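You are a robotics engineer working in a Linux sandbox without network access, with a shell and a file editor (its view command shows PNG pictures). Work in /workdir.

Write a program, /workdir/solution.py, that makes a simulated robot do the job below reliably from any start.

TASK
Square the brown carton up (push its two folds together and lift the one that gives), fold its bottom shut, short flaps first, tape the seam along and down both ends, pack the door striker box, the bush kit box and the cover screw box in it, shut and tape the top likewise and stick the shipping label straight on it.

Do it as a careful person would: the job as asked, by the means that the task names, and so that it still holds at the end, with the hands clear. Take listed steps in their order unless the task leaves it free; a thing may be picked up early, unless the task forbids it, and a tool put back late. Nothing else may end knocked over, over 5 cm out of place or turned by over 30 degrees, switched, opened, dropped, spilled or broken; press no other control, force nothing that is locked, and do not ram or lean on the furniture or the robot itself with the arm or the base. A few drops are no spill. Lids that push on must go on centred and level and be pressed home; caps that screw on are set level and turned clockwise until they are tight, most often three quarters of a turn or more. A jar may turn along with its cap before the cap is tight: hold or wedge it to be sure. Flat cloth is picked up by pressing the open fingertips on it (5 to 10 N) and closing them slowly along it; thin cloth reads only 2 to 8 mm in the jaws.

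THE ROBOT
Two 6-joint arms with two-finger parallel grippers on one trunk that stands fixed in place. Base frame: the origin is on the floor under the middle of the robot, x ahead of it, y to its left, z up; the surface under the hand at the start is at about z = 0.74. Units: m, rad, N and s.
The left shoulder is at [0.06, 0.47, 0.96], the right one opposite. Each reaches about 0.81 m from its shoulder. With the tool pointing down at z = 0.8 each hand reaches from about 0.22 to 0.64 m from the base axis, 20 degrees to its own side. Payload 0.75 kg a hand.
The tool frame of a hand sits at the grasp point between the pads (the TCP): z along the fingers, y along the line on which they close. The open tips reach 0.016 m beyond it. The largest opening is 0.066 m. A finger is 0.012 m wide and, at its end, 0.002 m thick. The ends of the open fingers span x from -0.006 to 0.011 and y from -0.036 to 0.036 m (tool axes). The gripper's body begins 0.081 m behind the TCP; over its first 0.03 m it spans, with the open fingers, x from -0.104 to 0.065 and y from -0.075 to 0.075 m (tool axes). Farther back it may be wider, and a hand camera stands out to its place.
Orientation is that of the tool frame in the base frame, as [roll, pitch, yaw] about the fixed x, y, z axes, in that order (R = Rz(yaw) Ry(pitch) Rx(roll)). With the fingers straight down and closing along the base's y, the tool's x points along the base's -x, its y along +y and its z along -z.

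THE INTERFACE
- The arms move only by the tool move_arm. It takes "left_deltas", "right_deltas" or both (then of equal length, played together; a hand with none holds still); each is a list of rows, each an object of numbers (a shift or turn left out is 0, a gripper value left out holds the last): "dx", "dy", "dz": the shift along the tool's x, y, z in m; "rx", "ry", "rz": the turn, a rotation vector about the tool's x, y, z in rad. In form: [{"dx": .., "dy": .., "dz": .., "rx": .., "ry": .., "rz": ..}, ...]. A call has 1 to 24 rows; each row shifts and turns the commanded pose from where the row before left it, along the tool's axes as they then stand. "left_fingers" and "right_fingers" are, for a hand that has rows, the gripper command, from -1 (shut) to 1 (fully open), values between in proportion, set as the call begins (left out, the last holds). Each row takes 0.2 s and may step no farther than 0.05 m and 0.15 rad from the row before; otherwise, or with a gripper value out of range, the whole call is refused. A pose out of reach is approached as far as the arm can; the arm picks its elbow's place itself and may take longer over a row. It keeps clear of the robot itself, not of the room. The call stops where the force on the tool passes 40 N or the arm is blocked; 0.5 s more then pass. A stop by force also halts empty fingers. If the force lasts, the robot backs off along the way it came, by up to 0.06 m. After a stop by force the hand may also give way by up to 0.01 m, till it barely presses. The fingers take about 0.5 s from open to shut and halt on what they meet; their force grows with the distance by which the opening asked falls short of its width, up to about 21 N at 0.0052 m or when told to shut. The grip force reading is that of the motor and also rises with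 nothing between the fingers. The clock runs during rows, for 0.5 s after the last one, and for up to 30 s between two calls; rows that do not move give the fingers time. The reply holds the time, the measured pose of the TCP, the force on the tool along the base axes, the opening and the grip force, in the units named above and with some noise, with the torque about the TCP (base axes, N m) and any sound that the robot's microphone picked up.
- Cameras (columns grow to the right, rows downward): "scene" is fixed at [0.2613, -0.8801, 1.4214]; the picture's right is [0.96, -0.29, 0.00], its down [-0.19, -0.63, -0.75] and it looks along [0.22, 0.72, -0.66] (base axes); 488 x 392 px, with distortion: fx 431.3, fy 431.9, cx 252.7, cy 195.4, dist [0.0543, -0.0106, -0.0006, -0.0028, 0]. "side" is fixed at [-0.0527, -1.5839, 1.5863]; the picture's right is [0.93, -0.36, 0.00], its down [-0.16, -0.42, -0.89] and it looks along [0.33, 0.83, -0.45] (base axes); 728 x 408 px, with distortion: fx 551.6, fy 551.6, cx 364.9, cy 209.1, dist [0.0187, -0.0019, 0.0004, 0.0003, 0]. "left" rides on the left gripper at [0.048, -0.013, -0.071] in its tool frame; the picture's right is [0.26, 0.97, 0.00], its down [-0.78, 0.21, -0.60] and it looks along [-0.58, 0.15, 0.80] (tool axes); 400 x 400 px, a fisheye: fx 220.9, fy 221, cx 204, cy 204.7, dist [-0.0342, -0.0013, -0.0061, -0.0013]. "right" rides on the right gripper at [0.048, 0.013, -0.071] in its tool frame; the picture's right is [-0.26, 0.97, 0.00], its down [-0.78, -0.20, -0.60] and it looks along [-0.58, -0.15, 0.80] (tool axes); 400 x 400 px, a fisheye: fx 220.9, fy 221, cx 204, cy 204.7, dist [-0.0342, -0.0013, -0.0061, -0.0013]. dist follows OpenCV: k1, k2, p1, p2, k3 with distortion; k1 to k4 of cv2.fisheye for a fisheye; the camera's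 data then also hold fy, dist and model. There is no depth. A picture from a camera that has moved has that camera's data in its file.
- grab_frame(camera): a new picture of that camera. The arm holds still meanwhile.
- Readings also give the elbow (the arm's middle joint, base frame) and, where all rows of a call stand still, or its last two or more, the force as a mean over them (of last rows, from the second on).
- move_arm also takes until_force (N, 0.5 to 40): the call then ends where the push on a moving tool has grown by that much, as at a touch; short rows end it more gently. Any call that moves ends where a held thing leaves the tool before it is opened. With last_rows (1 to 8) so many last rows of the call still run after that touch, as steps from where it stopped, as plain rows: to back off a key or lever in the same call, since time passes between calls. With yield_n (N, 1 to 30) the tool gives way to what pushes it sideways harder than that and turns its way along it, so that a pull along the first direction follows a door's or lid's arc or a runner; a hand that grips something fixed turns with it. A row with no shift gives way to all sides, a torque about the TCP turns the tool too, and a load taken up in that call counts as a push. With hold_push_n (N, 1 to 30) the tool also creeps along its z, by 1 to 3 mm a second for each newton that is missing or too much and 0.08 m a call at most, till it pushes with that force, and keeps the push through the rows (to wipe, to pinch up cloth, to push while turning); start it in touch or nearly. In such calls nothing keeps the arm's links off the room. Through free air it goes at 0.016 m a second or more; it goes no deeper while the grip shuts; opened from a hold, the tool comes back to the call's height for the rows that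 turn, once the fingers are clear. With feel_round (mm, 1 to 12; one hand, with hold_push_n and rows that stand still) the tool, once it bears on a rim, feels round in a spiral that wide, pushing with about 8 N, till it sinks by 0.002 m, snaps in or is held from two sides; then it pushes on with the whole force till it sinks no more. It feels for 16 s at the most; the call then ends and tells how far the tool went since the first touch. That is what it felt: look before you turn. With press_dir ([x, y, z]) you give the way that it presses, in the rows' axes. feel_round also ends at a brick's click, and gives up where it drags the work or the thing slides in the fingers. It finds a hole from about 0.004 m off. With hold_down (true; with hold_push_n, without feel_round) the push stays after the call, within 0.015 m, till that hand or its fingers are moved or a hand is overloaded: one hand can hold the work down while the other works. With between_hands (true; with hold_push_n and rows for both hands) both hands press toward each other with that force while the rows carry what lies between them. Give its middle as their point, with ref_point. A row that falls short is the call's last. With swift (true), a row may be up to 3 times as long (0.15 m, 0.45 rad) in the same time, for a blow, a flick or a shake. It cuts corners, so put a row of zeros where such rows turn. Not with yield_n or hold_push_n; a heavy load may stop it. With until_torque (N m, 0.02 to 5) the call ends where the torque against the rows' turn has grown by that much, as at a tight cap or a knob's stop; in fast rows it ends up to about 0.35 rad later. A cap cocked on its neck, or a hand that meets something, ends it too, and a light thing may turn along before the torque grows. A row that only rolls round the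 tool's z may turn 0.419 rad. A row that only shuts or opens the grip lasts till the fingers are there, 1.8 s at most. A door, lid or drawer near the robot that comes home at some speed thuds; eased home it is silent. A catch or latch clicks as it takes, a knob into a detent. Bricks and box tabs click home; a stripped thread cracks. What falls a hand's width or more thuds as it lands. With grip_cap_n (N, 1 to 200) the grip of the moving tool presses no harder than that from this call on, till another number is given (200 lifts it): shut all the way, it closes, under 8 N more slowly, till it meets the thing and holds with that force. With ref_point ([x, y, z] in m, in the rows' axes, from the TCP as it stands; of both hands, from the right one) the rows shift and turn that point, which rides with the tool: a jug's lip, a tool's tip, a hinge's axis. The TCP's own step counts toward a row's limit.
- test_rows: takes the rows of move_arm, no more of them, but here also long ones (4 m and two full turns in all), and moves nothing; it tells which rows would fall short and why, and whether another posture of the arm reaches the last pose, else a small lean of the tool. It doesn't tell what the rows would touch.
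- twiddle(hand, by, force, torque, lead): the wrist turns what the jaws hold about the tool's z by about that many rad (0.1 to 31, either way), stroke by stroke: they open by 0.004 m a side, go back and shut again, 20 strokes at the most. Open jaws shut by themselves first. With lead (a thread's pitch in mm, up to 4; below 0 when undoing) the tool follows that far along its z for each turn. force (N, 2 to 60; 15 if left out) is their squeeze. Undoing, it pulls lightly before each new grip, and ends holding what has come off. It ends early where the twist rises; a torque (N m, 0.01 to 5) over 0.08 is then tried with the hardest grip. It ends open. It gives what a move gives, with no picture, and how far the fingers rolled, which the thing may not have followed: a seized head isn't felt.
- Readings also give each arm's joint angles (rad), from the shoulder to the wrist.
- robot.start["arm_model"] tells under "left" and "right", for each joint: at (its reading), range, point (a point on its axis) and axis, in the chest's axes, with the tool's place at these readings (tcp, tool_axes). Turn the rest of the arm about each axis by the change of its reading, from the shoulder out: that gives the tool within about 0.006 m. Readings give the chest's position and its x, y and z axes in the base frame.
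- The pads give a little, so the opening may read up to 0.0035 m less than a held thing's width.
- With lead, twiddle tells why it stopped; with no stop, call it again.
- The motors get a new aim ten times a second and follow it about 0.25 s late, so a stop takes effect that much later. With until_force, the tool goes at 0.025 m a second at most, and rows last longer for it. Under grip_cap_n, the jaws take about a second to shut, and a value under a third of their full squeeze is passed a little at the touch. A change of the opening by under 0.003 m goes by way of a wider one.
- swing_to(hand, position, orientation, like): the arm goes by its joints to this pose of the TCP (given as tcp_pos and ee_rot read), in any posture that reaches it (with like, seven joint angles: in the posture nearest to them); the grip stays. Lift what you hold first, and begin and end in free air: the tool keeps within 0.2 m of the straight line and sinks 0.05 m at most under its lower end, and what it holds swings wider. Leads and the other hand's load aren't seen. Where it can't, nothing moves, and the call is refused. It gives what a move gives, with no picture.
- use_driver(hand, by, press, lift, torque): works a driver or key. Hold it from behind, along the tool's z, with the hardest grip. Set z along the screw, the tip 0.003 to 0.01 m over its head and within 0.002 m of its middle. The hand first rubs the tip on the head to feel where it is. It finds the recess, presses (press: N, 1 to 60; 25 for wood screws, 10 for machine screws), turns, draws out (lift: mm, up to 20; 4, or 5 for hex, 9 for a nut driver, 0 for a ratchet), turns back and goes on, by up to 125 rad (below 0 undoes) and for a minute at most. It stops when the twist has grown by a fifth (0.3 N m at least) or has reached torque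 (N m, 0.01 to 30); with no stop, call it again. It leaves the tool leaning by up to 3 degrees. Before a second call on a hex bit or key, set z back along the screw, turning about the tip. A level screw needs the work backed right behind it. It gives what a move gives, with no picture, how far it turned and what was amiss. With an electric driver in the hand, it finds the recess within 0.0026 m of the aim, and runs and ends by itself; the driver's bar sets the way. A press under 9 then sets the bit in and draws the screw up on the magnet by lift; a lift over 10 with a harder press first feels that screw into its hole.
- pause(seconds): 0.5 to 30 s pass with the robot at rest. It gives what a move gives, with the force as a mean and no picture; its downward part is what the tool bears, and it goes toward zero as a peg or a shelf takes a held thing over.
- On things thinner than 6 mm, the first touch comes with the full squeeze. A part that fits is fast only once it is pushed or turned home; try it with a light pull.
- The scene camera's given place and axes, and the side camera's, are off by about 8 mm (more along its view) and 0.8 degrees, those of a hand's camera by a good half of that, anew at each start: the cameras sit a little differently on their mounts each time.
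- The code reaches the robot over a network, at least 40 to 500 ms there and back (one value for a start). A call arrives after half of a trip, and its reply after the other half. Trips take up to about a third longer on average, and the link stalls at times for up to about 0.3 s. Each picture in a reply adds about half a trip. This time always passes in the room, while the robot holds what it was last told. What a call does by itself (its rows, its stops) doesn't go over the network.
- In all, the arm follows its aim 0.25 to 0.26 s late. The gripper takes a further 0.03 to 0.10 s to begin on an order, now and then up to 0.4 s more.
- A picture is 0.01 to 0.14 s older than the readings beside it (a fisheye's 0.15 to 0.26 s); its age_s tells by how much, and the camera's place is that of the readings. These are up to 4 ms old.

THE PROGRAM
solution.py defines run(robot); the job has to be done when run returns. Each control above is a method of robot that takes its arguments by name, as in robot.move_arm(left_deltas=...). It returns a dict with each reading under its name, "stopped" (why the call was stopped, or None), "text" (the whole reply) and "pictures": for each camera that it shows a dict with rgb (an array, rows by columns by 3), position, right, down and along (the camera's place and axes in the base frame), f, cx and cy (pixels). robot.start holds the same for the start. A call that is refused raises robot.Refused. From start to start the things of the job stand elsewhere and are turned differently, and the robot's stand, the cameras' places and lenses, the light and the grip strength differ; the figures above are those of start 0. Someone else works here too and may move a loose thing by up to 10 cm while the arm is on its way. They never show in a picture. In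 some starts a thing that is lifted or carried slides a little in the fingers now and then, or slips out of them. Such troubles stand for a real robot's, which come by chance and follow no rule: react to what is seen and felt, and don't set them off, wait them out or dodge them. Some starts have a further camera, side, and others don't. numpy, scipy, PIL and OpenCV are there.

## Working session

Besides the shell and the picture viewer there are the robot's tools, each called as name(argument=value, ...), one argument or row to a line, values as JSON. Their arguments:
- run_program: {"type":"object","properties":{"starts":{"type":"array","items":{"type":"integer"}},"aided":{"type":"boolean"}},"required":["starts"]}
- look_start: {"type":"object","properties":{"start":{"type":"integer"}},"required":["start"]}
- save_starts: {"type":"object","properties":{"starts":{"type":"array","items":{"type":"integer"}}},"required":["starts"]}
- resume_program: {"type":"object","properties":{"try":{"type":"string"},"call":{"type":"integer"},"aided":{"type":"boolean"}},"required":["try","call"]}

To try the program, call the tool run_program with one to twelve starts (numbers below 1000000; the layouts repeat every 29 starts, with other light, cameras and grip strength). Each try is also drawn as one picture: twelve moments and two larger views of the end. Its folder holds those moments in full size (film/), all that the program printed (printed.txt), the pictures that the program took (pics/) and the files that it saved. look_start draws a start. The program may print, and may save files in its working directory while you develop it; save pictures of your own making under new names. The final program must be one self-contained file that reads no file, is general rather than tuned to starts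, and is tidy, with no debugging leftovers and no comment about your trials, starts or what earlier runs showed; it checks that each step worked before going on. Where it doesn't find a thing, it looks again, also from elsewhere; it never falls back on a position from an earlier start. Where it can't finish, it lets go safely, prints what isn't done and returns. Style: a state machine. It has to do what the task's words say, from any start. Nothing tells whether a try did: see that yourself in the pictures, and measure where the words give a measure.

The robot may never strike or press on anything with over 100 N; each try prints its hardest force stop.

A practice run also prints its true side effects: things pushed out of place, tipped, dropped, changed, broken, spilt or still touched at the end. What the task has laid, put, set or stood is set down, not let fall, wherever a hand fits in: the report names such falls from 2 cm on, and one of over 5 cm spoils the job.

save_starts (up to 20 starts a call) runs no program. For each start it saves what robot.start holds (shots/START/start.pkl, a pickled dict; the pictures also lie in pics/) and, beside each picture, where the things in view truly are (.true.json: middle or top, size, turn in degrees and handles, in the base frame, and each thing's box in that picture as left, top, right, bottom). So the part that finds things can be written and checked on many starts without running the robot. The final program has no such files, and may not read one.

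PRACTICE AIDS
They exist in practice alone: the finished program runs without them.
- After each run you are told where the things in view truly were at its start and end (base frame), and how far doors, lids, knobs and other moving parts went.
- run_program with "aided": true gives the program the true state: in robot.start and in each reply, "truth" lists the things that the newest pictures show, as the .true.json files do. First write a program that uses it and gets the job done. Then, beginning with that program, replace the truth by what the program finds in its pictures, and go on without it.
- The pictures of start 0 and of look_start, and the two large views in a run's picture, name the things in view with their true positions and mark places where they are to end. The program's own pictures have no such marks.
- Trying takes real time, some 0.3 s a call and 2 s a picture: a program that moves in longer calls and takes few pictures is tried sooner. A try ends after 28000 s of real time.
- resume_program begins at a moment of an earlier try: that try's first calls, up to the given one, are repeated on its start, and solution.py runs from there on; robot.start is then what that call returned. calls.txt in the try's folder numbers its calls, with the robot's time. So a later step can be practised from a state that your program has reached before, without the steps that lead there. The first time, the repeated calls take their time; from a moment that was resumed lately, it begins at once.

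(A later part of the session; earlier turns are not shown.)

```bash
cd /workdir; ls runs/003_start27 runs/003_start27/*/ | head -60; grep -v "^\[{" runs/003_start27/printed.txt | cut -c1-400; head -8 runs/003_start27/calls.txt | cut -c1-300
```

```text
runs/003_start27:
calls.txt
film
film.png
pics
printed.txt
solution.py

runs/003_start27/film/:
00_0s.png
01_9s.png
02_14s.png
03_19s.png
04_25s.png
05_30s.png
06_30s.png
07_35s.png
08_41s.png
09_47s.png
10_52s.png
11_52s.png

runs/003_start27/pics/:
000_left.json
000_left.png
000_right.json
000_right.png
000_scene.json
000_scene.png
000_side.json
000_side.png
005_right.json
005_right.png
008_right.json
008_right.png
010_right.json
010_right.png
012_right.json
012_right.png
015_right.json
015_right.png
017_right.json
017_right.png
021_right.json
021_right.png
026_right.json
026_right.png
030_right.json
030_right.png
035_right.json
035_right.png
040_right.json
040_right.png
045_right.json
045_right.png
050_right.json
050_right.png
/workdir/runs/003_start27
right t 0.8 real 0.5 cmd [ 0.45 -0.35  1.  ] err mm [ -2.5  -2.8 -10.4] deg [-0.4  1.   0.3] F [-0.1, 0.5, -2.4] None []
t: 0.8
left_tcp_pos: [0.2887, 0.0245, 1.0705]
left_ee_rot: [3.122, -0.009, 3.138]
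left_contact_force: [2.5, -3.7, 1.9]
left_moment: [0.04, 0.08, -0.03]
left_finger_gap: 0.0659
left_grip_force: 0.0
left_joint angles: [1.096, 0.618, 0.0, 0.613, 0.0, 1.934, 1.093]
left_elbow: [0.1609, 0.272, 1.1699]
right_tcp_pos: [0.4475, -0.3528, 0.9896]
right_ee_rot: [-3.129, -0.039, -3.135]
right_contact_force: [-0.1, 0.5, -2.4]
right_moment: [-0.04, -0.07, 0.1]
right_finger_gap: 0.0659
right_grip_force: 0.1
right_joint angles: [0.295, 0.199, 0.0, 1.55, 0.0, 1.433, 0.286]
right_elbow: [0.172, -0.436, 1.2421]
right joints allow a turn about the tool's z of: [2.618, -3.316]
chest position: [0.0, -0.0, 0.9601]
chest axes: [[1.0, 0.0, 0.0], [0.0, 1.0, 0.0], [0.0, 0.0, 1.0]]
['stopped', 'text', 't', 'left_tcp_pos', 'left_ee_rot', 'left_contact_force', 'left_moment', 'left_finger_gap', 'left_grip_force', 'left_joint angles', 'left_elbow', 'right_tcp_pos', 'right_ee_rot', 'right_contact_force', 'right_moment', 'right_finger_gap', 'right_grip_force', 'right_joint angles', 'right_elbow', "right joints allow a turn about the tool's z of", 'chest position', 'chest axes', 't
right t 1.7 real 0.5 cmd [ 0.45 -0.35  1.  ] err mm [ -2.4  -2.7 -10. ] deg [-0.3  0.9  0.3] F [0.1, -0.9, -3.5] None []
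right t 2.6 real 0.5 cmd [ 0.45 -0.35  1.  ] err mm [-2.3 -2.7 -9.8] deg [-0.3  0.9  0.3] F [0.5, 0.6, -2.6] None []
right t 3.5 real 0.4 cmd [ 0.45 -0.35  1.  ] err mm [-2.2 -2.7 -9.6] deg [-0.4  0.8  0.3] F [0.0, -0.3, -2.2] None []
0.872291088104248 taken ['stopped', 'text', 'taken', 'truth', 'pictures']
right t 8.7 real 3.1 cmd [ 0.6015 -0.3174  0.963 ] err mm [ 2.3  0.4 -7.3] deg [ 0.2  0.5 -0.2] F [4.4, 2.7, -4.4] None []
right t 10.4 real 1.4 cmd [ 0.7252 -0.2488  1.013 ] err mm [-2.4  2.7 -1.4] deg [-0.3  0.3  0.2] F [-7.3, -3.1, 1.2] None []
right t 12.6 real 1.5 cmd [ 0.6701 -0.441   1.013 ] err mm [ 1.6 -0.2 -8.2] deg [ 0.   0.9 -0.2] F [6.3, 0.8, -2.5] None []
right t 14.2 real 0.9 cmd [ 0.6399 -0.4012  0.933 ] err mm [ 3.6 -1.1  5.6] deg [ 0.1 -0.3 -0.1] F [1.1, 0.3, 1.5] None []
right t 16.0 real 1.1 cmd [ 0.6785 -0.2666  0.933 ] err mm [0.1 0.3 0.4] deg [-0.1  0.2  0. ] F [-5.9, -3.3, 1.7] None []
right t 19.5 real 2.4 cmd [ 0.45  -0.616  1.   ] err mm [ 69.1 105.8 -25.5] deg [ -2.  -16.8  -4.4] F [3.9, -0.3, -1.7] None []
right t 20.7 real 1.6 cmd [ 0.45  -0.616  0.92 ] err mm [ 85.8 103.1  13. ] deg [ -2.1 -17.6  -4.1] F [0.1, 0.4, 2.8] None []
right t 22.1 real 1.3 cmd [ 0.45  -0.616  1.   ] err mm [ 57.9 103.2  -6.6] deg [ -2.1 -16.1  -5.1] F [-0.4, 0.0, -2.7] None []
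right t 23.6 real 1.5 cmd [ 0.56 -0.59  0.93] err mm [72.2 90.6 36. ] deg [ -2.4 -16.6  -4.8] F [-5.3, -1.0, 1.2] None []
right t 24.7 real 0.9 cmd [ 0.56 -0.59  0.85] err mm [95.1 92.7 40.2] deg [ -1.9 -16.   -4.2] F [-5.4, -0.2, 1.3] None []
right t 26.1 real 1.1 cmd [ 0.56 -0.59  0.93] err mm [78.9 93.6 28.5] deg [ -1.8 -16.4  -4.1] F [4.8, 1.3, -0.8] None []
right t 27.6 real 1.2 cmd [ 0.43 -0.63  0.93] err mm [ 84.3 108.8  -1. ] deg [ -2.7 -16.5  -4.4] F [5.4, -0.1, -1.6] None []
right t 28.5 real 0.8 cmd [ 0.43 -0.63  0.85] err mm [ 83.1 108.9  78.7] deg [ -2.7 -16.5  -4.4] F [5.3, -1.0, -1.2] None []
right t 29.9 real 1.2 cmd [ 0.43 -0.63  0.93] err mm [ 55.7 109.6  67.6] deg [ -2.7 -16.1  -6. ] F [0.1, -0.7, -3.2] None []
right t 33.0 real 3.6 cmd [ 0.56 -0.52  0.9 ] err mm [ 73.1  95.3 111.1] deg [ -2.9 -16.6  -5.1] F [-9.3, -3.1, -1.4] None []
right t 34.1 real 0.6 cmd [ 0.56 -0.52  0.82] err mm [ 93.9  98.1 114.8] deg [ -2.9 -16.5  -4.7] F [-3.2, -1.2, 1.0] None []
right t 35.5 real 0.6 cmd [ 0.56 -0.52  0.9 ] err mm [ 77.4  92.9 100. ] deg [ -3.1 -16.3  -5.4] F [10.1, 3.0, -0.8] None []
right t 38.4 real 2.3 cmd [ 0.56 -0.69  0.9 ] err mm [ 66.5 182.4 108.8] deg [  9.5 -15.6 -86.4] F [5.9, 0.9, -1.9] None []
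right t 39.6 real 1.3 cmd [ 0.56 -0.69  0.82] err mm [ 85.3 180.3 117.3] deg [  9.2 -15.9 -86.5] F [-4.5, 0.3, 1.8] None []
right t 41.1 real 1.1 cmd [ 0.56 -0.69  0.9 ] err mm [ 65.7 182.6 111.8] deg [  9.4 -15.7 -86.3] F [5.7, 0.4, -1.1] None []
right t 44.0 real 3.0 cmd [ 0.43 -0.54  0.9 ] err mm [254.1  89.8 128.1] deg [ -5.2 -16.6   6.9] F [-4.8, -2.0, -1.0] None []
right t 45.2 real 1.1 cmd [ 0.43 -0.54  0.82] err mm [273.1  90.9 132.4] deg [ -4.8 -16.2   8.5] F [-2.8, -0.9, 1.0] None []
right t 46.5 real 1.0 cmd [ 0.43 -0.54  0.9 ] err mm [255.6  88.7 119.7] deg [ -4.9 -15.7   7.1] F [5.9, 2.2, -1.0] None []
right t 49.4 real 2.4 cmd [ 0.43 -0.72  0.9 ] err mm [264.9 197.  125.1] deg [  8.8 -15.6 -86.6] F [5.9, -0.6, -2.0] None []
right t 50.5 real 0.6 cmd [ 0.43 -0.72  0.82] err mm [283.5 194.7 138.5] deg [  8.9 -15.6 -86.9] F [-6.5, 0.9, 0.1] None []
right t 51.9 real 0.7 cmd [ 0.43 -0.72  0.9 ] err mm [264.5 198.  126.7] deg [  9.1 -15.9 -86.4] F [5.8, -0.4, -0.9] None []
1 0.8 s move_arm
2 1.7 s move_arm
3 2.6 s move_arm
4 3.5 s move_arm
5 3.7 s grab_frame
6 8.7 s move_arm
7 8.8 s grab_frame
8 10.4 s move_arm
```

```bash
cd /workdir; cat > src/mont.py <<'E'
import sys,os
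from PIL import Image, ImageDraw
def mont(files,out,cols=4,w=None,crop=None):
    ims=[Image.open(f).convert('RGB') for f in files]
    if crop: ims=[i.crop(crop) for i in ims]
    if w: ims=[i.resize((w,int(i.size[1]*w/i.size[0])),Image.LANCZOS) for i in ims]
    W=max(i.size[0] for i in ims);H=max(i.size[1] for i in ims)
    cols=min(cols,len(ims))
    M=Image.new('RGB',(W*cols,H*((len(ims)+cols-1)//cols)))
    for k,(f,i) in enumerate(zip(files,ims)):
        ImageDraw.Draw(i).text((3,3),os.path.basename(f)[:-4],fill=(255,255,0))
        M.paste(i,((k%cols)*W,(k//cols)*H))
    M.save(out)
if __name__=='__main__':
    mont(sys.argv[3:],'/workdir/v/m.png',int(sys.argv[1]),int(sys.argv[2]) or None)
E
cd runs/003_start27/pics; python3 /workdir/src/mont.py 3 600 008_right.png 010_right.png 012_right.png 015_right.png 017_right.png 021_right.png
```

```text
(no output)
```

View /workdir/v/m.png

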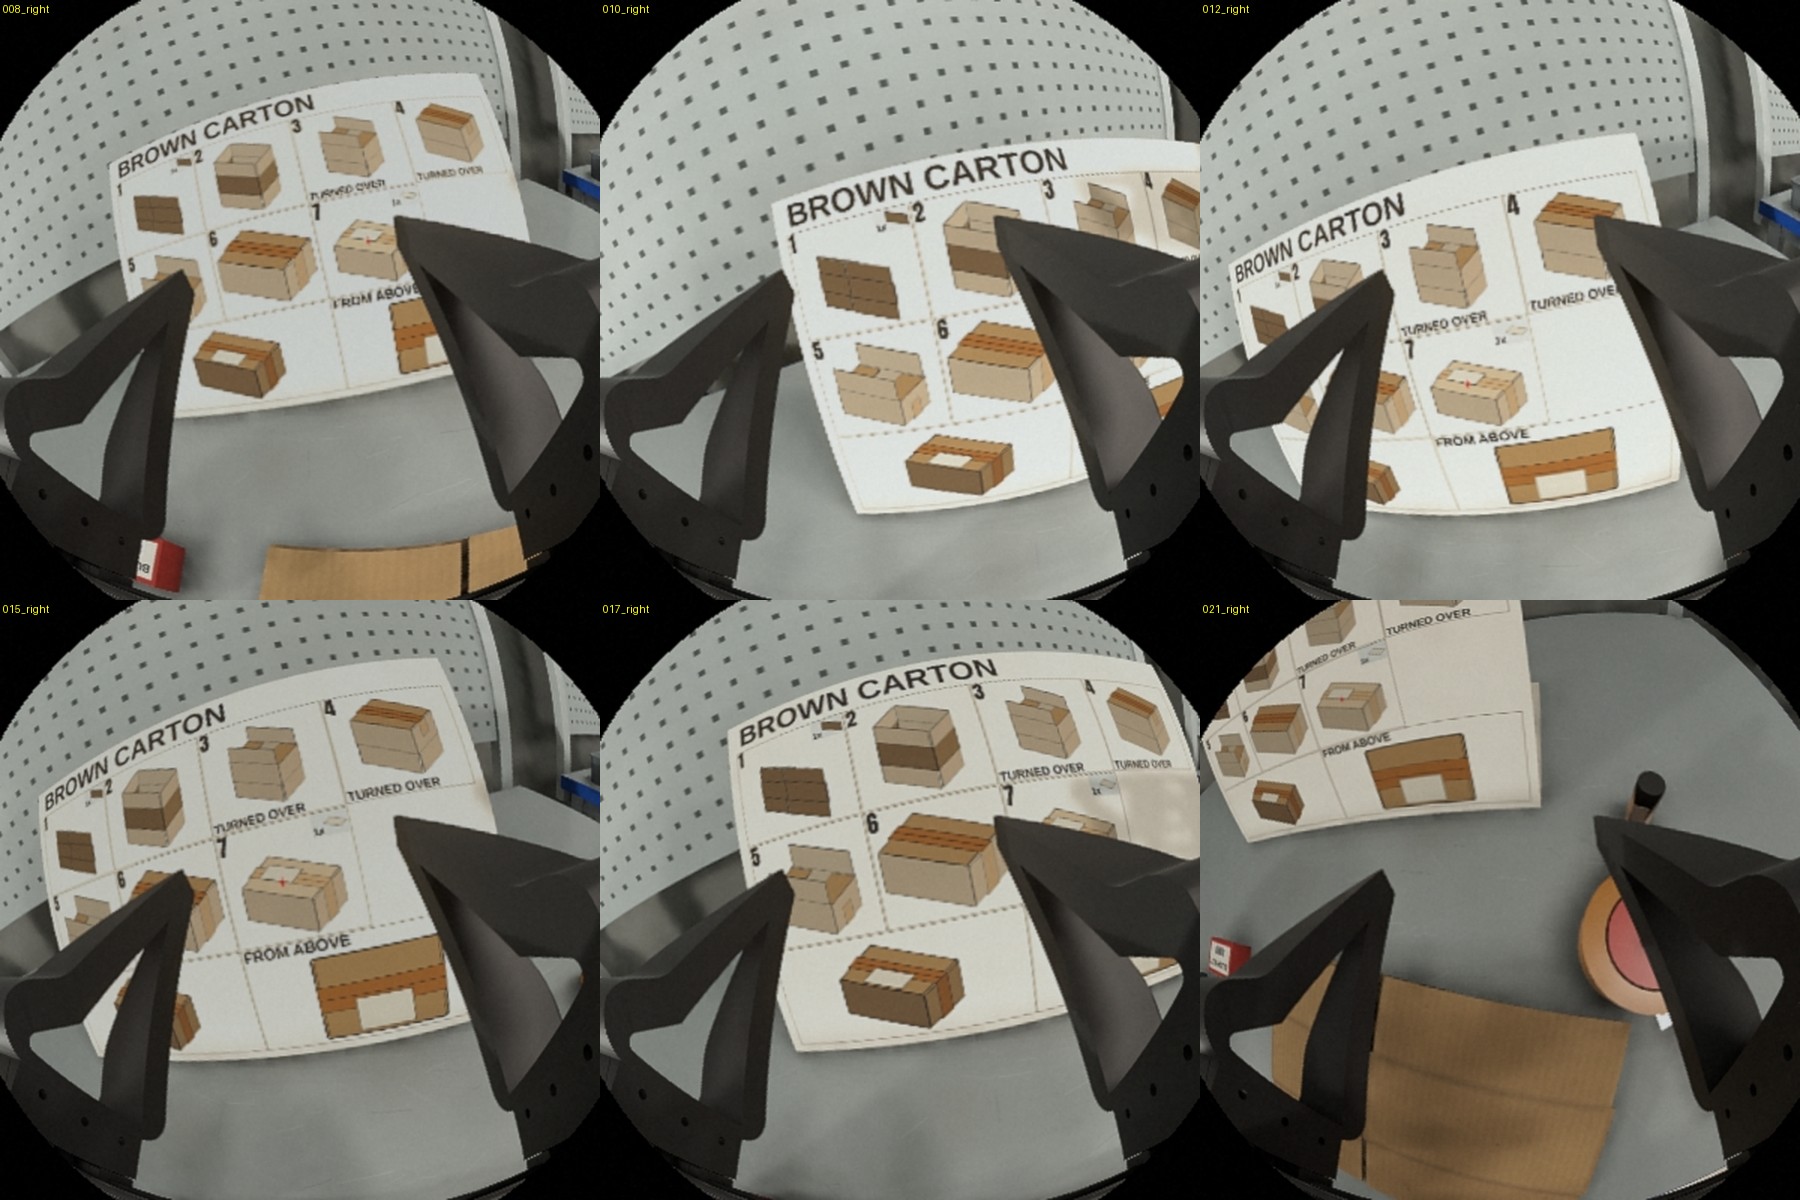

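```bash
cd /workdir
cat > src/kin.py <<'E'
import numpy as np, time, pickle
from scipy.spatial.transform import Rotation as Rot
UP=np.array([0,0,1.0])
HANDS=('left','right')
SIGN={'left':-1.0,'right':1.0}
SHOULDER={'left':np.array([0.06,0.47,0.96]),'right':np.array([0.06,-0.47,0.96])}
UPPER,BEND,FORE,HAND=0.30585,0.19596,0.3,0.1998
QLO=np.array([-3.054,-1.815,0.035,-3.054,-1.8326,-3.054]); QHI=np.array([3.054,1.2217,3.1067,3.054,2.199,3.054])
def unit(v):
    v=np.asarray(v,float); return v/np.linalg.norm(v)
def rot(v): return Rot.from_rotvec(v).as_matrix()
def rotvec(R): return Rot.from_matrix(R).as_rotvec()
def rx(a): c,s=np.cos(a),np.sin(a); return np.array([[1,0,0],[0,c,-s],[0,s,c]])
def ry(a): c,s=np.cos(a),np.sin(a); return np.array([[c,0,s],[0,1,0],[-s,0,c]])
def rz(a): c,s=np.cos(a),np.sin(a); return np.array([[c,-s,0],[s,c,0],[0,0,1]])
def frame(z,y=None,x=None):
    z=unit(z)
    if y is not None:
        x=unit(np.cross(y,z)); y=np.cross(z,x)
    else:
        y=unit(np.cross(z,x)); x=np.cross(y,z)
    return np.stack([x,y,z],1)
def fk(h,q):
    s=SIGN[h]; B=rz(s*q[0])
    e=SHOULDER[h]+B@ry(q[1]+BEND)@UP*UPPER
    F=B@ry(q[1]+q[2]); w=e+F[:,2]*FORE
    R=F@rz(s*q[3])@ry(q[4])@rz(s*q[5])
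    return w+R[:,2]*HAND,R
def ik_all(h,p,R):
    s=SIGN[h]; d=p-R[:,2]*HAND-SHOULDER[h]
    r=np.hypot(d[0],d[1]); L=np.linalg.norm(d)
    c=(L*L-UPPER**2-FORE**2)/(2*UPPER*FORE)
    if c>1: return []
    e=np.arccos(c); a=np.arctan2(r,d[2])-np.arctan2(FORE*np.sin(e),UPPER+FORE*c)
    psi=np.arctan2(d[1],d[0]); M=(rz(psi)@ry(a+e)).T@R
    out=[]
    for k in(1,-1):
        out.append(np.array([s*psi,a-BEND,e+BEND,s*np.arctan2(k*M[1,2],k*M[0,2]),k*np.arccos(np.clip(M[2,2],-1,1)),s*np.arctan2(k*M[2,1],-k*M[2,0])]))
    return out
def ik(h,p,R,near=None):
    S=[q for q in ik_all(h,np.asarray(p,float),R) if (q>QLO).all() and (q<QHI).all()]
    if not S: return None
    if near is None: near=np.array([0,0,1.5,0,1.5,0])
    return min(S,key=lambda q:np.abs(q-near).sum())
def joints(r,h): return np.delete(np.array(r[h+'_joint angles']),2)
def pose(r,h):
    return np.array(r[h+'_tcp_pos']),Rot.from_euler('xyz',r[h+'_ee_rot']).as_matrix()
E
cat > src/bot0.py <<'E'
class Bot:
    def __init__(s,robot):
        s.r=robot; s.last=robot.start; s.log=[]
        s.cmd={h:pose(robot.start,h) for h in HANDS}
    def report(s,h,t):
        p,R=s.cmd[h]; pm,Rm=pose(s.last,h)
        extra=[l for l in s.last['text'].split('\n') if not l.startswith(('t:','left_','right_','chest','right joints','left joints'))]
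        print(h[0],'t',s.last['t'],'real %.1f'%(time.time()-t),'cmd',p.round(3),'err',((pm-p)*1e3).round(1),np.degrees(rotvec(Rm@R.T)).round(1),'F',s.last[h+'_contact_force'],'gap',s.last[h+'_finger_gap'],s.last['stopped'] or '',extra or '')
    def keep(s,kind):
        s.log.append(dict(kind=kind,cmd=dict(s.cmd),r={k:v for k,v in s.last.items() if k!='pictures'}))
    def rows(s,h,p,R,n):
        p0,R0=s.cmd[h]; rv=rotvec(R0.T@R)
        return [dict(zip(['dx','dy','dz','rx','ry','rz'],map(float,[*((R0@rot(rv*i/n)).T@(p-p0)/n),*(rv/n)]))) for i in range(n)]
    def both(s,T,step=0.04,turn=0.14,quiet=False,**kw):
        T={h:(np.array(p,float),s.cmd[h][1] if R is None else R) for h,(p,R) in T.items()}
        n=max(int(max(1,np.ceil(np.linalg.norm(p-s.cmd[h][0])/step),np.ceil(np.linalg.norm(rotvec(s.cmd[h][1].T@R))/turn))) for h,(p,R) in T.items())
        rows={h:s.rows(h,*T[h],n) for h in T}; t=time.time()
        for k in range(0,n,24):
            s.last=s.r.move_arm(**{h+'_deltas':rows[h][k:k+24] for h in T},**kw)
            if s.last['stopped']: break
        s.cmd.update(T); s.keep('move')
        if not quiet:
            for h in T: s.report(h,t)
        return s.last
    def go(s,h,p,R=None,grip=None,**kw):
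        if grip is not None: kw[h+'_fingers']=grip
        return s.both({h:(p,R)},**kw)
    def swing(s,h,p,R,near=None):
        q=ik(h,p,R,near); t=time.time()
        if q is None: print('no ik',h,p); return None
        try: s.last=s.r.swing_to(hand=h,position=list(map(float,p)),orientation=list(map(float,Rot.from_matrix(R).as_euler('xyz'))),like=list(map(float,np.insert(q,2,0))))
        except s.r.Refused as e: print('refused',e); return None
        s.cmd[h]=(np.array(p,float),R); s.keep('swing'); s.report(h,t); return s.last
    def pic(s,c):
        r=s.r.grab_frame(camera=c); s.log.append(dict(kind='pic',cam=c,pic=r['pictures'][c],truth=r.get('truth'),r={k:v for k,v in s.last.items() if k!='pictures'})); return r
    def save(s): pickle.dump(s.log,open('log.pkl','wb'))
E
python3 - <<'E'
import sys; sys.path.insert(0,'/workdir/src')
from kin import *
for s in range(0,29,4):
    r=pickle.load(open(f'/workdir/shots/{s}/start.pkl','rb'))
    for h in HANDS:
        m=r['arm_model'][h]; q=np.delete(m['at'],2); p,R=fk(h,q); pm,Rm=pose(r,h)
        print(s,h,((p-np.array(m['tcp'])-[0,0,.96])*1e3).round(2),((p-pm)*1e3).round(2),np.degrees(rotvec(R@Rm.T)).round(2),(ik(h,pm,Rm)-q).round(3),pm,m['point'][1],r['chest position'])
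E
cat src/kin.py src/bot0.py - > solution.py <<'E'
def run(robot):
    b=Bot(robot); h='right'
    b.swing('left',[0.25,0.3,1.0],frame([0,0,-1],y=[0,1,0]))
    cam=np.array([0.048,0.013,-0.071]); al=unit([-0.15,-0.04,0.98])
    def look(target,eye):
        target=np.array(target); eye=np.array(eye); z=unit(target-eye)
        out=unit((eye-SHOULDER[h])*[1,1,0])
        R=frame(z,x=-UP-0.3*out)@ry(-0.05)
        if b.swing(h,eye-R@cam,R):
            b.go(h,*b.cmd[h]); b.pic(h)
    g=np.array([0.484,-0.616,0.769])
    for tg,e in [([0.48,-0.62,0.77],[0.48,-0.62,1.0]),([0.6,-0.6,0.77],[0.58,-0.6,0.92]),([0.45,-0.63,0.77],[0.44,-0.63,0.92]),([0.6,-0.6,0.77],[0.58,-0.48,0.89]),([0.45,-0.62,0.77],[0.40,-0.5,0.89]),([0.48,-0.62,0.77],[0.45,-0.62,1.0]),([0.6,-0.6,0.77],[0.58,-0.73,0.89]),([0.45,-0.63,0.77],[0.45,-0.76,0.88]),([0.5,-0.62,0.77],[0.5,-0.83,0.86]),([0.48,-0.62,0.77],[0.45,-0.62,1.0]),([0.62,-0.6,0.77],[0.66,-0.56,0.93])]:
        look(tg,e)
    rng=np.random.default_rng(0)
    c=np.array([0.42,-0.355,0.75])
    for i in range(14):
        look(c+rng.uniform(-.03,.03,3)*[1,1,0],c+[rng.uniform(-.15,.08),rng.uniform(-.2,.2),rng.uniform(.22,.36)])
    b.pic('scene'); b.pic('side')
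    b.save()
E
```

```text
0 left [-0.05  0.01 -0.05] [-0.15 -0.09  0.15] [-0.03  0.1   0.02] [ 0.    -0.     0.001 -0.002 -0.001  0.   ] [0.3407 0.0947 0.9934] [0.06, 0.47, 0.0] [-0.0, -0.0001, 0.96]
0 right [-0.04  0.01 -0.1 ] [ 0.06  0.01 -0.1 ] [-0.03  0.11  0.13] [ 0.    -0.002  0.002 -0.    -0.002  0.002] [ 0.4225 -0.3519  1.0027] [0.06, -0.47, 0.0] [-0.0, -0.0001, 0.96]
4 left [-0.04 -0.02 -0.11] [-0.14 -0.02 -0.11] [-0.04  0.1  -0.  ] [ 0.001  0.    -0.    -0.002  0.     0.   ] [0.2618 0.1243 1.0716] [0.06, 0.47, 0.0] [0.0, -0.0, 0.9598]
4 right [-0.09  0.02 -0.01] [ 0.01 -0.08 -0.11] [-0.03  0.01  0.08] [ 0.    -0.    -0.     0.    -0.     0.001] [ 0.282  -0.0592  1.0473] [0.06, -0.47, 0.0] [0.0, -0.0, 0.9598]
8 left [-0.12 -0.04 -0.09] [-0.12  0.06 -0.09] [ 0.02  0.08 -0.08] [ 0.    -0.     0.    -0.    -0.001  0.002] [0.4076 0.2828 1.0267] [0.06, 0.47, 0.0] [-0.0, -0.0, 0.9599]
8 right [-0.1  -0.02 -0.02] [-0.2   0.08 -0.12] [0.02 0.11 0.05] [ 0.    -0.     0.    -0.002 -0.001  0.001] [ 0.3393 -0.0954  1.0296] [0.06, -0.47, 0.0] [-0.0, -0.0, 0.9599]
12 left [-0.12  0.04 -0.04] [-0.12  0.04 -0.04] [-0.04  0.06 -0.01] [ 0.    -0.001  0.001 -0.    -0.001  0.   ] [0.3677 0.6628 1.0467] [0.06, 0.47, 0.0] [-0.0001, 0.0002, 0.9601]
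12 right [-0.05 -0.02 -0.05] [ 0.05  0.38 -0.15] [0.01 0.07 0.08] [-0.001 -0.001  0.001 -0.001 -0.001  0.001] [ 0.4344 -0.3313  0.9821] [0.06, -0.47, 0.0] [-0.0001, 0.0002, 0.9601]
16 left [-0.05 -0.03 -0.03] [-0.15  0.07 -0.03] [ 0.03  0.07 -0.01] [-0.    -0.     0.     0.001 -0.001 -0.001] [0.3813 0.6342 0.9584] [0.06, 0.47, 0.0] [0.0001, 0.0, 0.9599]
16 right [-0.05  0.   -0.08] [-0.05 -0.1  -0.18] [0.03 0.03 0.09] [ 0.001  0.    -0.001 -0.001  0.     0.002] [ 0.3505 -0.2924  1.0738] [0.06, -0.47, 0.0] [0.0001, 0.0, 0.9599]
20 left [-0.01 -0.05 -0.03] [ 0.09 -0.05  0.07] [-0.06  0.05 -0.04] [ 0.001 -0.     0.001 -0.001 -0.     0.002] [0.343  0.2388 1.0303] [0.06, 0.47, 0.0] [-0.0, 0.0, 0.96]
20 right [-0.07  0.02 -0.02] [ 0.03 -0.08 -0.12] [-0.    0.12  0.06] [ 0.001 -0.001  0.001 -0.002 -0.001  0.002] [ 0.2814 -0.0637  1.0655] [0.06, -0.47, 0.0] [-0.0, 0.0, 0.96]
24 left [-0.03  0.01 -0.06] [-0.03  0.21 -0.06] [-0.    0.02 -0.02] [ 0.     0.001 -0.001 -0.     0.001  0.001] [0.2805 0.0716 1.0428] [0.06, 0.47, 0.0] [-0.0001, 0.0, 0.96]
24 right [-0.02 -0.01 -0.06] [-0.12  0.19 -0.16] [0.02 0.04 0.04] [-0.    -0.     0.    -0.001  0.     0.001] [ 0.3591 -0.2118  0.9847] [0.06, -0.47, 0.0] [-0.0001, 0.0, 0.96]
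28 left [-0.06  0.02 -0.07] [-0.26  0.02 -0.07] [-0.03  0.07  0.03] [ 0.     0.    -0.001 -0.001 -0.    -0.   ] [0.378  0.1779 0.9961] [0.06, 0.47, 0.0] [-0.0, -0.0, 0.9599]
28 right [-0.02  0.03  0.01] [-0.22  0.03  0.01] [0.04 0.08 0.07] [ 0.     0.    -0.    -0.001 -0.     0.001] [ 0.3196 -0.1504  1.0517] [0.06, -0.47, 0.0] [-0.0, -0.0, 0.9599]
```

run_program(
  starts=[27],
  aided=true,
)

```text
start 27: the program ran to its end; ended at 70 s after 69 calls; force stops 0; side effects: none; picture: runs/004_start27/film.png
truly, at the start (base frame, m): brown carton middle [0.449, -0.287, 0.742], turned -114.0 degrees; door striker box middle [0.333, -0.015, 0.761], turned -105.0 degrees; brown carton inside top [0.408, -0.269, 0.818], turned -114.0 degrees; bush kit box middle [0.61, -0.12, 0.758], turned 70.0 degrees; cover screw box middle [0.531, 0.181, 0.755], turned 19.0 degrees; shipping label middle [0.504, 0.021, 0.815], turned -73.0 degrees; brown carton back top flap middle [0.468, -0.46, 0.751], turned to 0.0 degrees (shut 90.0, open 0.0); brown carton back wall middle [0.387, -0.424, 0.751], turned to 178.0 degrees (shut 90.0, open 0.0); brown carton front top flap middle [0.53, -0.324, 0.742], turned to 0.0 degrees (shut 90.0, open 0.0); brown carton left top flap middle [0.541, -0.29, 0.748], turned to 0.0 degrees (shut 90.0, open 0.0); brown carton left wall middle [0.463, -0.255, 0.748], turned to 2.0 degrees (shut 90.0, open 0.0); brown carton back bottom flap middle [0.306, -0.388, 0.751], turned to 0.0 degrees (shut 90.0, open 0.0); brown carton front bottom flap middle [0.368, -0.251, 0.742], turned to 0.0 degrees (shut 90.0, open 0.0); brown carton left bottom flap middle [0.385, -0.22, 0.748], turned to 0.0 degrees (shut 90.0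, open 0.0); red tape gun middle [0.484, -0.616, 0.769], turned 10.0 degrees; leaflet middle [0.813, -0.378, 0.873], turned -106.0 degrees
truly, at the end (base frame, m): brown carton middle [0.449, -0.287, 0.742], turned -114.0 degrees; door striker box middle [0.333, -0.015, 0.761], turned -105.0 degrees; brown carton inside top [0.408, -0.269, 0.818], turned -114.0 degrees; bush kit box middle [0.61, -0.12, 0.758], turned 70.0 degrees; cover screw box middle [0.531, 0.181, 0.755], turned 19.0 degrees; shipping label middle [0.504, 0.021, 0.815], turned -73.0 degrees; brown carton back wall middle [0.387, -0.424, 0.751], turned to 178.0 degrees (shut 90.0, open 0.0); brown carton left wall middle [0.463, -0.255, 0.748], turned to 2.0 degrees (shut 90.0, open 0.0); brown carton front top flap middle [0.53, -0.324, 0.742], turned to 0.0 degrees (shut 90.0, open 0.0); brown carton back top flap middle [0.468, -0.46, 0.751], turned to 0.0 degrees (shut 90.0, open 0.0); brown carton left top flap middle [0.541, -0.29, 0.748], turned to 0.0 degrees (shut 90.0, open 0.0); brown carton front bottom flap middle [0.368, -0.251, 0.742], turned to 0.0 degrees (shut 90.0, open 0.0); brown carton back bottom flap middle [0.306, -0.388, 0.751], turned to 0.0 degrees (shut 90.0, open 0.0); brown carton left bottom flap middle [0.385, -0.22, 0.748], turned to 0.0 degrees (shut 90.0, open 0.0); brown carton right bottom flap middle [0.296, -0.421, 0.744], turned to -0.0 degrees (shut 90.0, open 0.0); red tape gun middle [0.484, -0.616, 0.769], turned 10.0 degrees
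truly, parts that move: brown carton back top flap turns from 90 (shut) to 0 (open) degrees: 0 at the start, 0 to 0 on the way, 0 at the end; brown carton back wall turns from 90 (shut) to 0 (open) degrees: 178 at the start, 178 to 178 on the way, 178 at the end; brown carton front top flap turns from 90 (shut) to 0 (open) degrees: 0 at the start, 0 to 0 on the way, 0 at the end; brown carton left top flap turns from 90 (shut) to 0 (open) degrees: 0 at the start, 0 to 0 on the way, 0 at the end; brown carton left wall turns from 90 (shut) to 0 (open) degrees: 2 at the start, 2 to 2 on the way, 2 at the end; brown carton back bottom flap turns from 90 (shut) to 0 (open) degrees: 0 at the start, 0 to 0 on the way, 0 at the end; brown carton front bottom flap turns from 90 (shut) to 0 (open) degrees: 0 at the start, 0 to 0 on the way, 0 at the end; brown carton left bottom flap turns from 90 (shut) to 0 (open) degrees: 0 at the start, 0 to 0 on the way, 0 at the end
rr [-0.5  1.8 -7.2] [-0.8  1.  -0.1] F [3.4, 3.8, 0.9] gap 0.0659  
r t 38.7 real 0.4 cmd [ 0.368 -0.315  1.017] err [-0.9  2.  -7.5] [-0.6  1.1  0.1] F [2.9, 2.9, 1.9] gap 0.0659  
r t 40.9 real 1.5 cmd [ 0.49  -0.349  1.008] err [-2.9  0.2 -7.9] [-0.6  1.4  0.5] F [-7.1, -3.8, -1.5] gap 0.0659  
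r t 41.8 real 0.8 cmd [ 0.49  -0.349  1.008] err [-2.8  0.4 -7.9] [-0.6  1.4  0.4] F [-6.5, -2.3, -2.4] gap 0.0659  
r t 44.0 real 1.0 cmd [ 0.487 -0.356  0.945] err [ -1.9   1.9 -13.7] [-0.5  1.8 -0.1] F [6.2, 3.0, -0.3] gap 0.0659  
r t 44.9 real 0.6 cmd [ 0.487 -0.356  0.945] err [ -2.    1.9 -13.9] [-0.4  1.8 -0.1] F [6.3, 2.6, -0.5] gap 0.0659  
r t 46.5 real 1.1 cmd [ 0.421 -0.329  0.962] err [-0.  -2.  -8.9] [-0.4  1.6 -0. ] F [4.0, 1.1, 1.0] gap 0.0659  
r t 47.4 real 0.9 cmd [ 0.421 -0.329  0.962] err [-0.5 -2.2 -9.2] [-0.4  1.5 -0. ] F [4.3, 1.1, 0.3] gap 0.0659  
r t 49.6 real 1.3 cmd [ 0.498 -0.403  1.   ] err [-4.1  0.3 -8.4] [-0.5  1.3 -0.4] F [-6.4, 0.1, -1.2] gap 0.0659  
r t 50.5 real 0.4 cmd [ 0.498 -0.403  1.   ] err [-3.   1.1 -8.6] [-0.2  1.4 -0.2] F [-6.8, 0.6, -1.3] gap 0.0659  
r t 53.7 real 2.0 cmd [ 0.377 -0.267  0.948] err [-0.5 -1.3 -9.9] [-1.   1.4 -0.1] F [3.2, 3.9, -0.1] gap 0.0659  
r t 54.6 real 0.9 cmd [ 0.377 -0.267  0.948] err [-0.5 -1.4 -9.9] [-1.   1.4 -0.1] F [4.9, 4.1, -1.4] gap 0.0659  
r t 57.9 real 1.7 cmd [ 0.471 -0.396  0.925] err [-5.2  0.7 -7.2] [-0.4  1.4  0.1] F [-5.7, 0.0, 0.0] gap 0.0659  
r t 58.8 real 0.5 cmd [ 0.471 -0.396  0.925] err [-5.   0.7 -7.2] [-0.5  1.3  0.1] F [-4.9, -0.2, -0.9] gap 0.0659  
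r t 60.5 real 1.2 cmd [ 0.456 -0.405  1.002] err [  0.7  -2.4 -10.3] [-0.2  1.6  0.3] F [5.9, -0.6, 0.5] gap 0.0659  
r t 61.4 real 0.5 cmd [ 0.456 -0.405  1.002] err [  0.7  -2.4 -10.2] [-0.1  1.3  0.2] F [6.1, -0.3, 0.8] gap 0.0659  
r t 63.4 real 1.4 cmd [ 0.365 -0.31   1.05 ] err [ 1.2 -0.7 -7.3] [-0.6  1.3  0.1] F [3.9, 2.0, 1.1] gap 0.0659  
r t 64.2 real 0.8 cmd [ 0.365 -0.31   1.05 ] err [ 1.2 -1.  -7.3] [-0.7  1.3  0. ] F [3.5, 1.6, 1.8] gap 0.0659  
r t 65.8 real 1.2 cmd [ 0.43  -0.313  1.049] err [-4.3 -0.4 -8.3] [-0.6  1.1 -0.1] F [-4.6, -2.4, -2.4] gap 0.0659  
r t 66.7 real 0.6 cmd [ 0.43  -0.313  1.049] err [-3.7  0.4 -8.2] [-0.4  1.3  0.1] F [-4.9, -1.9, -3.1] gap 0.0659  
r t 68.1 real 0.9 cmd [ 0.449 -0.351  1.023] err [-0.4  1.8 -9.2] [-0.5  1.6 -0.1] F [5.0, 2.7, 1.2] gap 0.0659  
r t 69.0 real 0.7 cmd [ 0.449 -0.351  1.023] err [-0.5  1.9 -9.7] [-0.4  1.7 -0. ] F [5.2, 2.7, 1.4] gap 0.0659
```

```bash
cd /workdir/runs/004_start27; grep -E "refused|no ik|\['" printed.txt | cut -c1-300; cd pics; python3 /workdir/src/mont.py 3 600 $(ls *_right.png | sed -n 2,10p)
```

```text
no ik right [ 0.62366202 -0.65660617  0.87513479]
no ik right [ 0.52618726 -0.74882883  0.87547477]
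no ik right [ 0.64215126 -0.62753928  0.87867877]
```

View /workdir/v/m.png

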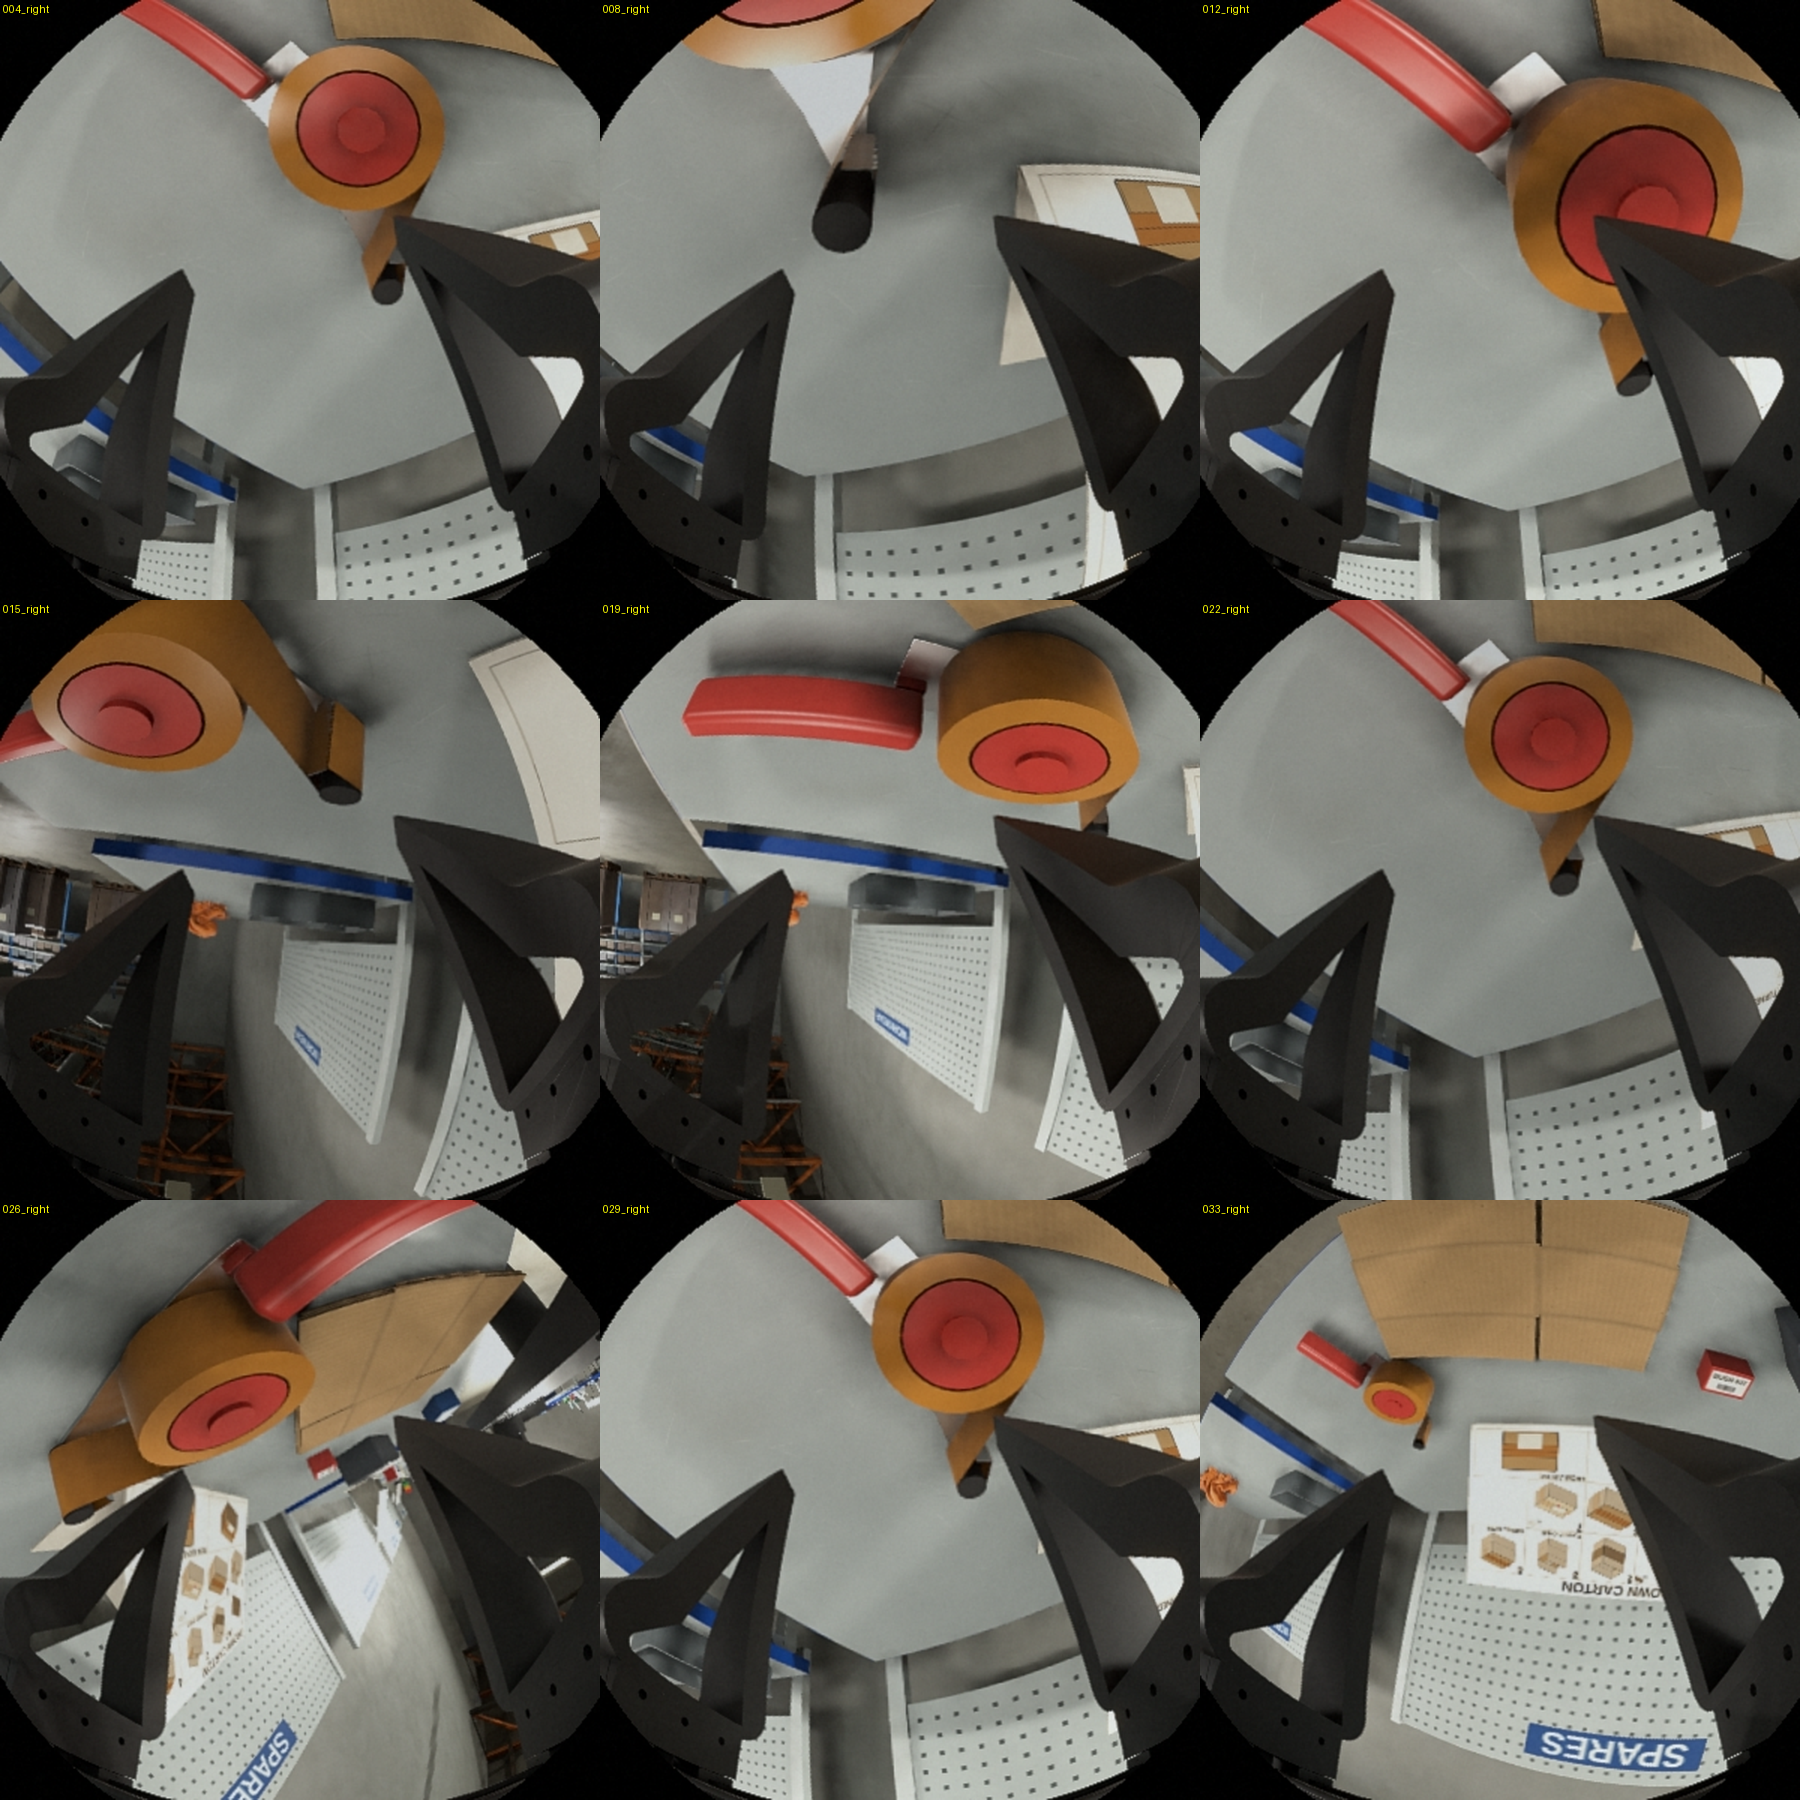

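```bash
cd /workdir; cat > src/cam0.py <<'E'
import cv2
class Cam:
    def __init__(s,pic):
        s.rgb=pic.get('rgb'); s.p=np.array(pic['position'],float)
        s.R=Rot.from_matrix(np.stack([pic['right'],pic['down'],pic['along']],1)).as_matrix()
        s.f=np.array([pic['f'],pic.get('fy',pic['f'])]); s.c=np.array([pic['cx'],pic['cy']])
        s.k=np.array(pic.get('dist',np.zeros(5)),float); s.fish=pic.get('model')=='fisheye'
    def project(s,P):
        X=(np.asarray(P,float)-s.p)@s.R; k=s.k
        if s.fish:
            r=np.hypot(X[...,0],X[...,1])+1e-12; t=np.arctan2(r,X[...,2]); t2=np.minimum(t,1.35)**2
            xy=X[...,:2]*(t*(1+t2*(k[0]+t2*(k[1]+t2*(k[2]+t2*k[3]))))/r)[...,None]
        else:
            z=np.maximum(X[...,2],1e-3); x,y=X[...,0]/z,X[...,1]/z; r2=np.minimum(x*x+y*y,2); g=1+r2*(k[0]+r2*(k[1]+r2*k[4]))
            xy=np.stack([x*g+2*k[2]*x*y+k[3]*(r2+2*x*x),y*g+k[2]*(r2+2*y*y)+2*k[3]*x*y],-1)
        return xy*s.f+s.c
    def rays(s,uv):
        xy=(np.asarray(uv,float)-s.c)/s.f; k=s.k
        if s.fish:
            d=np.linalg.norm(xy,axis=-1)+1e-12; t=d.copy()
            for _ in range(12):
                t2=np.minimum(t,1.35)**2; t=d/(1+t2*(k[0]+t2*(k[1]+t2*(k[2]+t2*k[3]))))
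            X=np.concatenate([xy*(np.sin(t)/d)[...,None],np.cos(t)[...,None]],-1)
        else:
            x,y=xy[...,0].copy(),xy[...,1].copy()
            for _ in range(8):
                r2=x*x+y*y; g=1+r2*(k[0]+r2*(k[1]+r2*k[4]))
                x,y=(xy[...,0]-2*k[2]*x*y-k[3]*(r2+2*x*x))/g,(xy[...,1]-k[2]*(r2+2*y*y)-2*k[3]*x*y)/g
            X=np.stack([x,y,np.ones_like(x)],-1); X/=np.linalg.norm(X,axis=-1,keepdims=True)
        return X@s.R.T
    def on_level(s,uv,z):
        d=s.rays(uv); return s.p+d*((z-s.p[2])/d[...,2])[...,None]
    def sample(s,P,img=None):
        uv=s.project(P).astype(np.float32)
        return cv2.remap(s.rgb if img is None else img,uv[...,0],uv[...,1],cv2.INTER_CUBIC)
E
cat src/kin.py src/cam0.py > src/lib0.py; python3 - <<'E'
import sys; sys.path.insert(0,'/workdir/src')
from lib0 import *
from PIL import Image
L=[l for l in pickle.load(open('/workdir/runs/004_start27/log.pkl','rb')) if l['kind']=='pic']
g=np.array([0.484,-0.616,0]); R=rz(np.radians(10))
ims=[]
for i,z in [(0,0.794),(1,0.794),(1,0.743),(2,0.785)]:
    c=Cam(L[i]['pic'])
    u,v=np.meshgrid(np.arange(-0.17,0.17,0.0004),np.arange(0.08,-0.08,-0.0004))
    im=c.sample(g+np.stack([u,v,u*0+z],-1)@R.T).copy()
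    for k in range(-16,17,2):
        x=int((k*0.01+0.17)/0.0004); im[::4,x]=(0,255,255) if k%10 else (255,255,0)
    for k in range(-6,8,2):
        y=int((0.08-k*0.01)/0.0004); im[y,::4]=(0,255,255) if k else (255,255,0)
    ims.append(im)
A=np.vstack([np.hstack(ims[:2]),np.hstack(ims[2:])])
a=cv2.resize(L[1]['pic']['rgb'][60:180,100:220],(566,566),interpolation=cv2.INTER_CUBIC); b=cv2.resize(L[3]['pic']['rgb'][40:150,160:270],(567,566),interpolation=cv2.INTER_CUBIC);c=cv2.resize(L[6]['pic']['rgb'][120:230,15:125],(567,566),interpolation=cv2.INTER_CUBIC)
B=(255*(np.hstack([a,b,c])/255.)**0.6).astype(np.uint8)
Image.fromarray(np.vstack([A[:,:1700],B])).save('/workdir/v/m.png')
E
```

```text
(no output)
```

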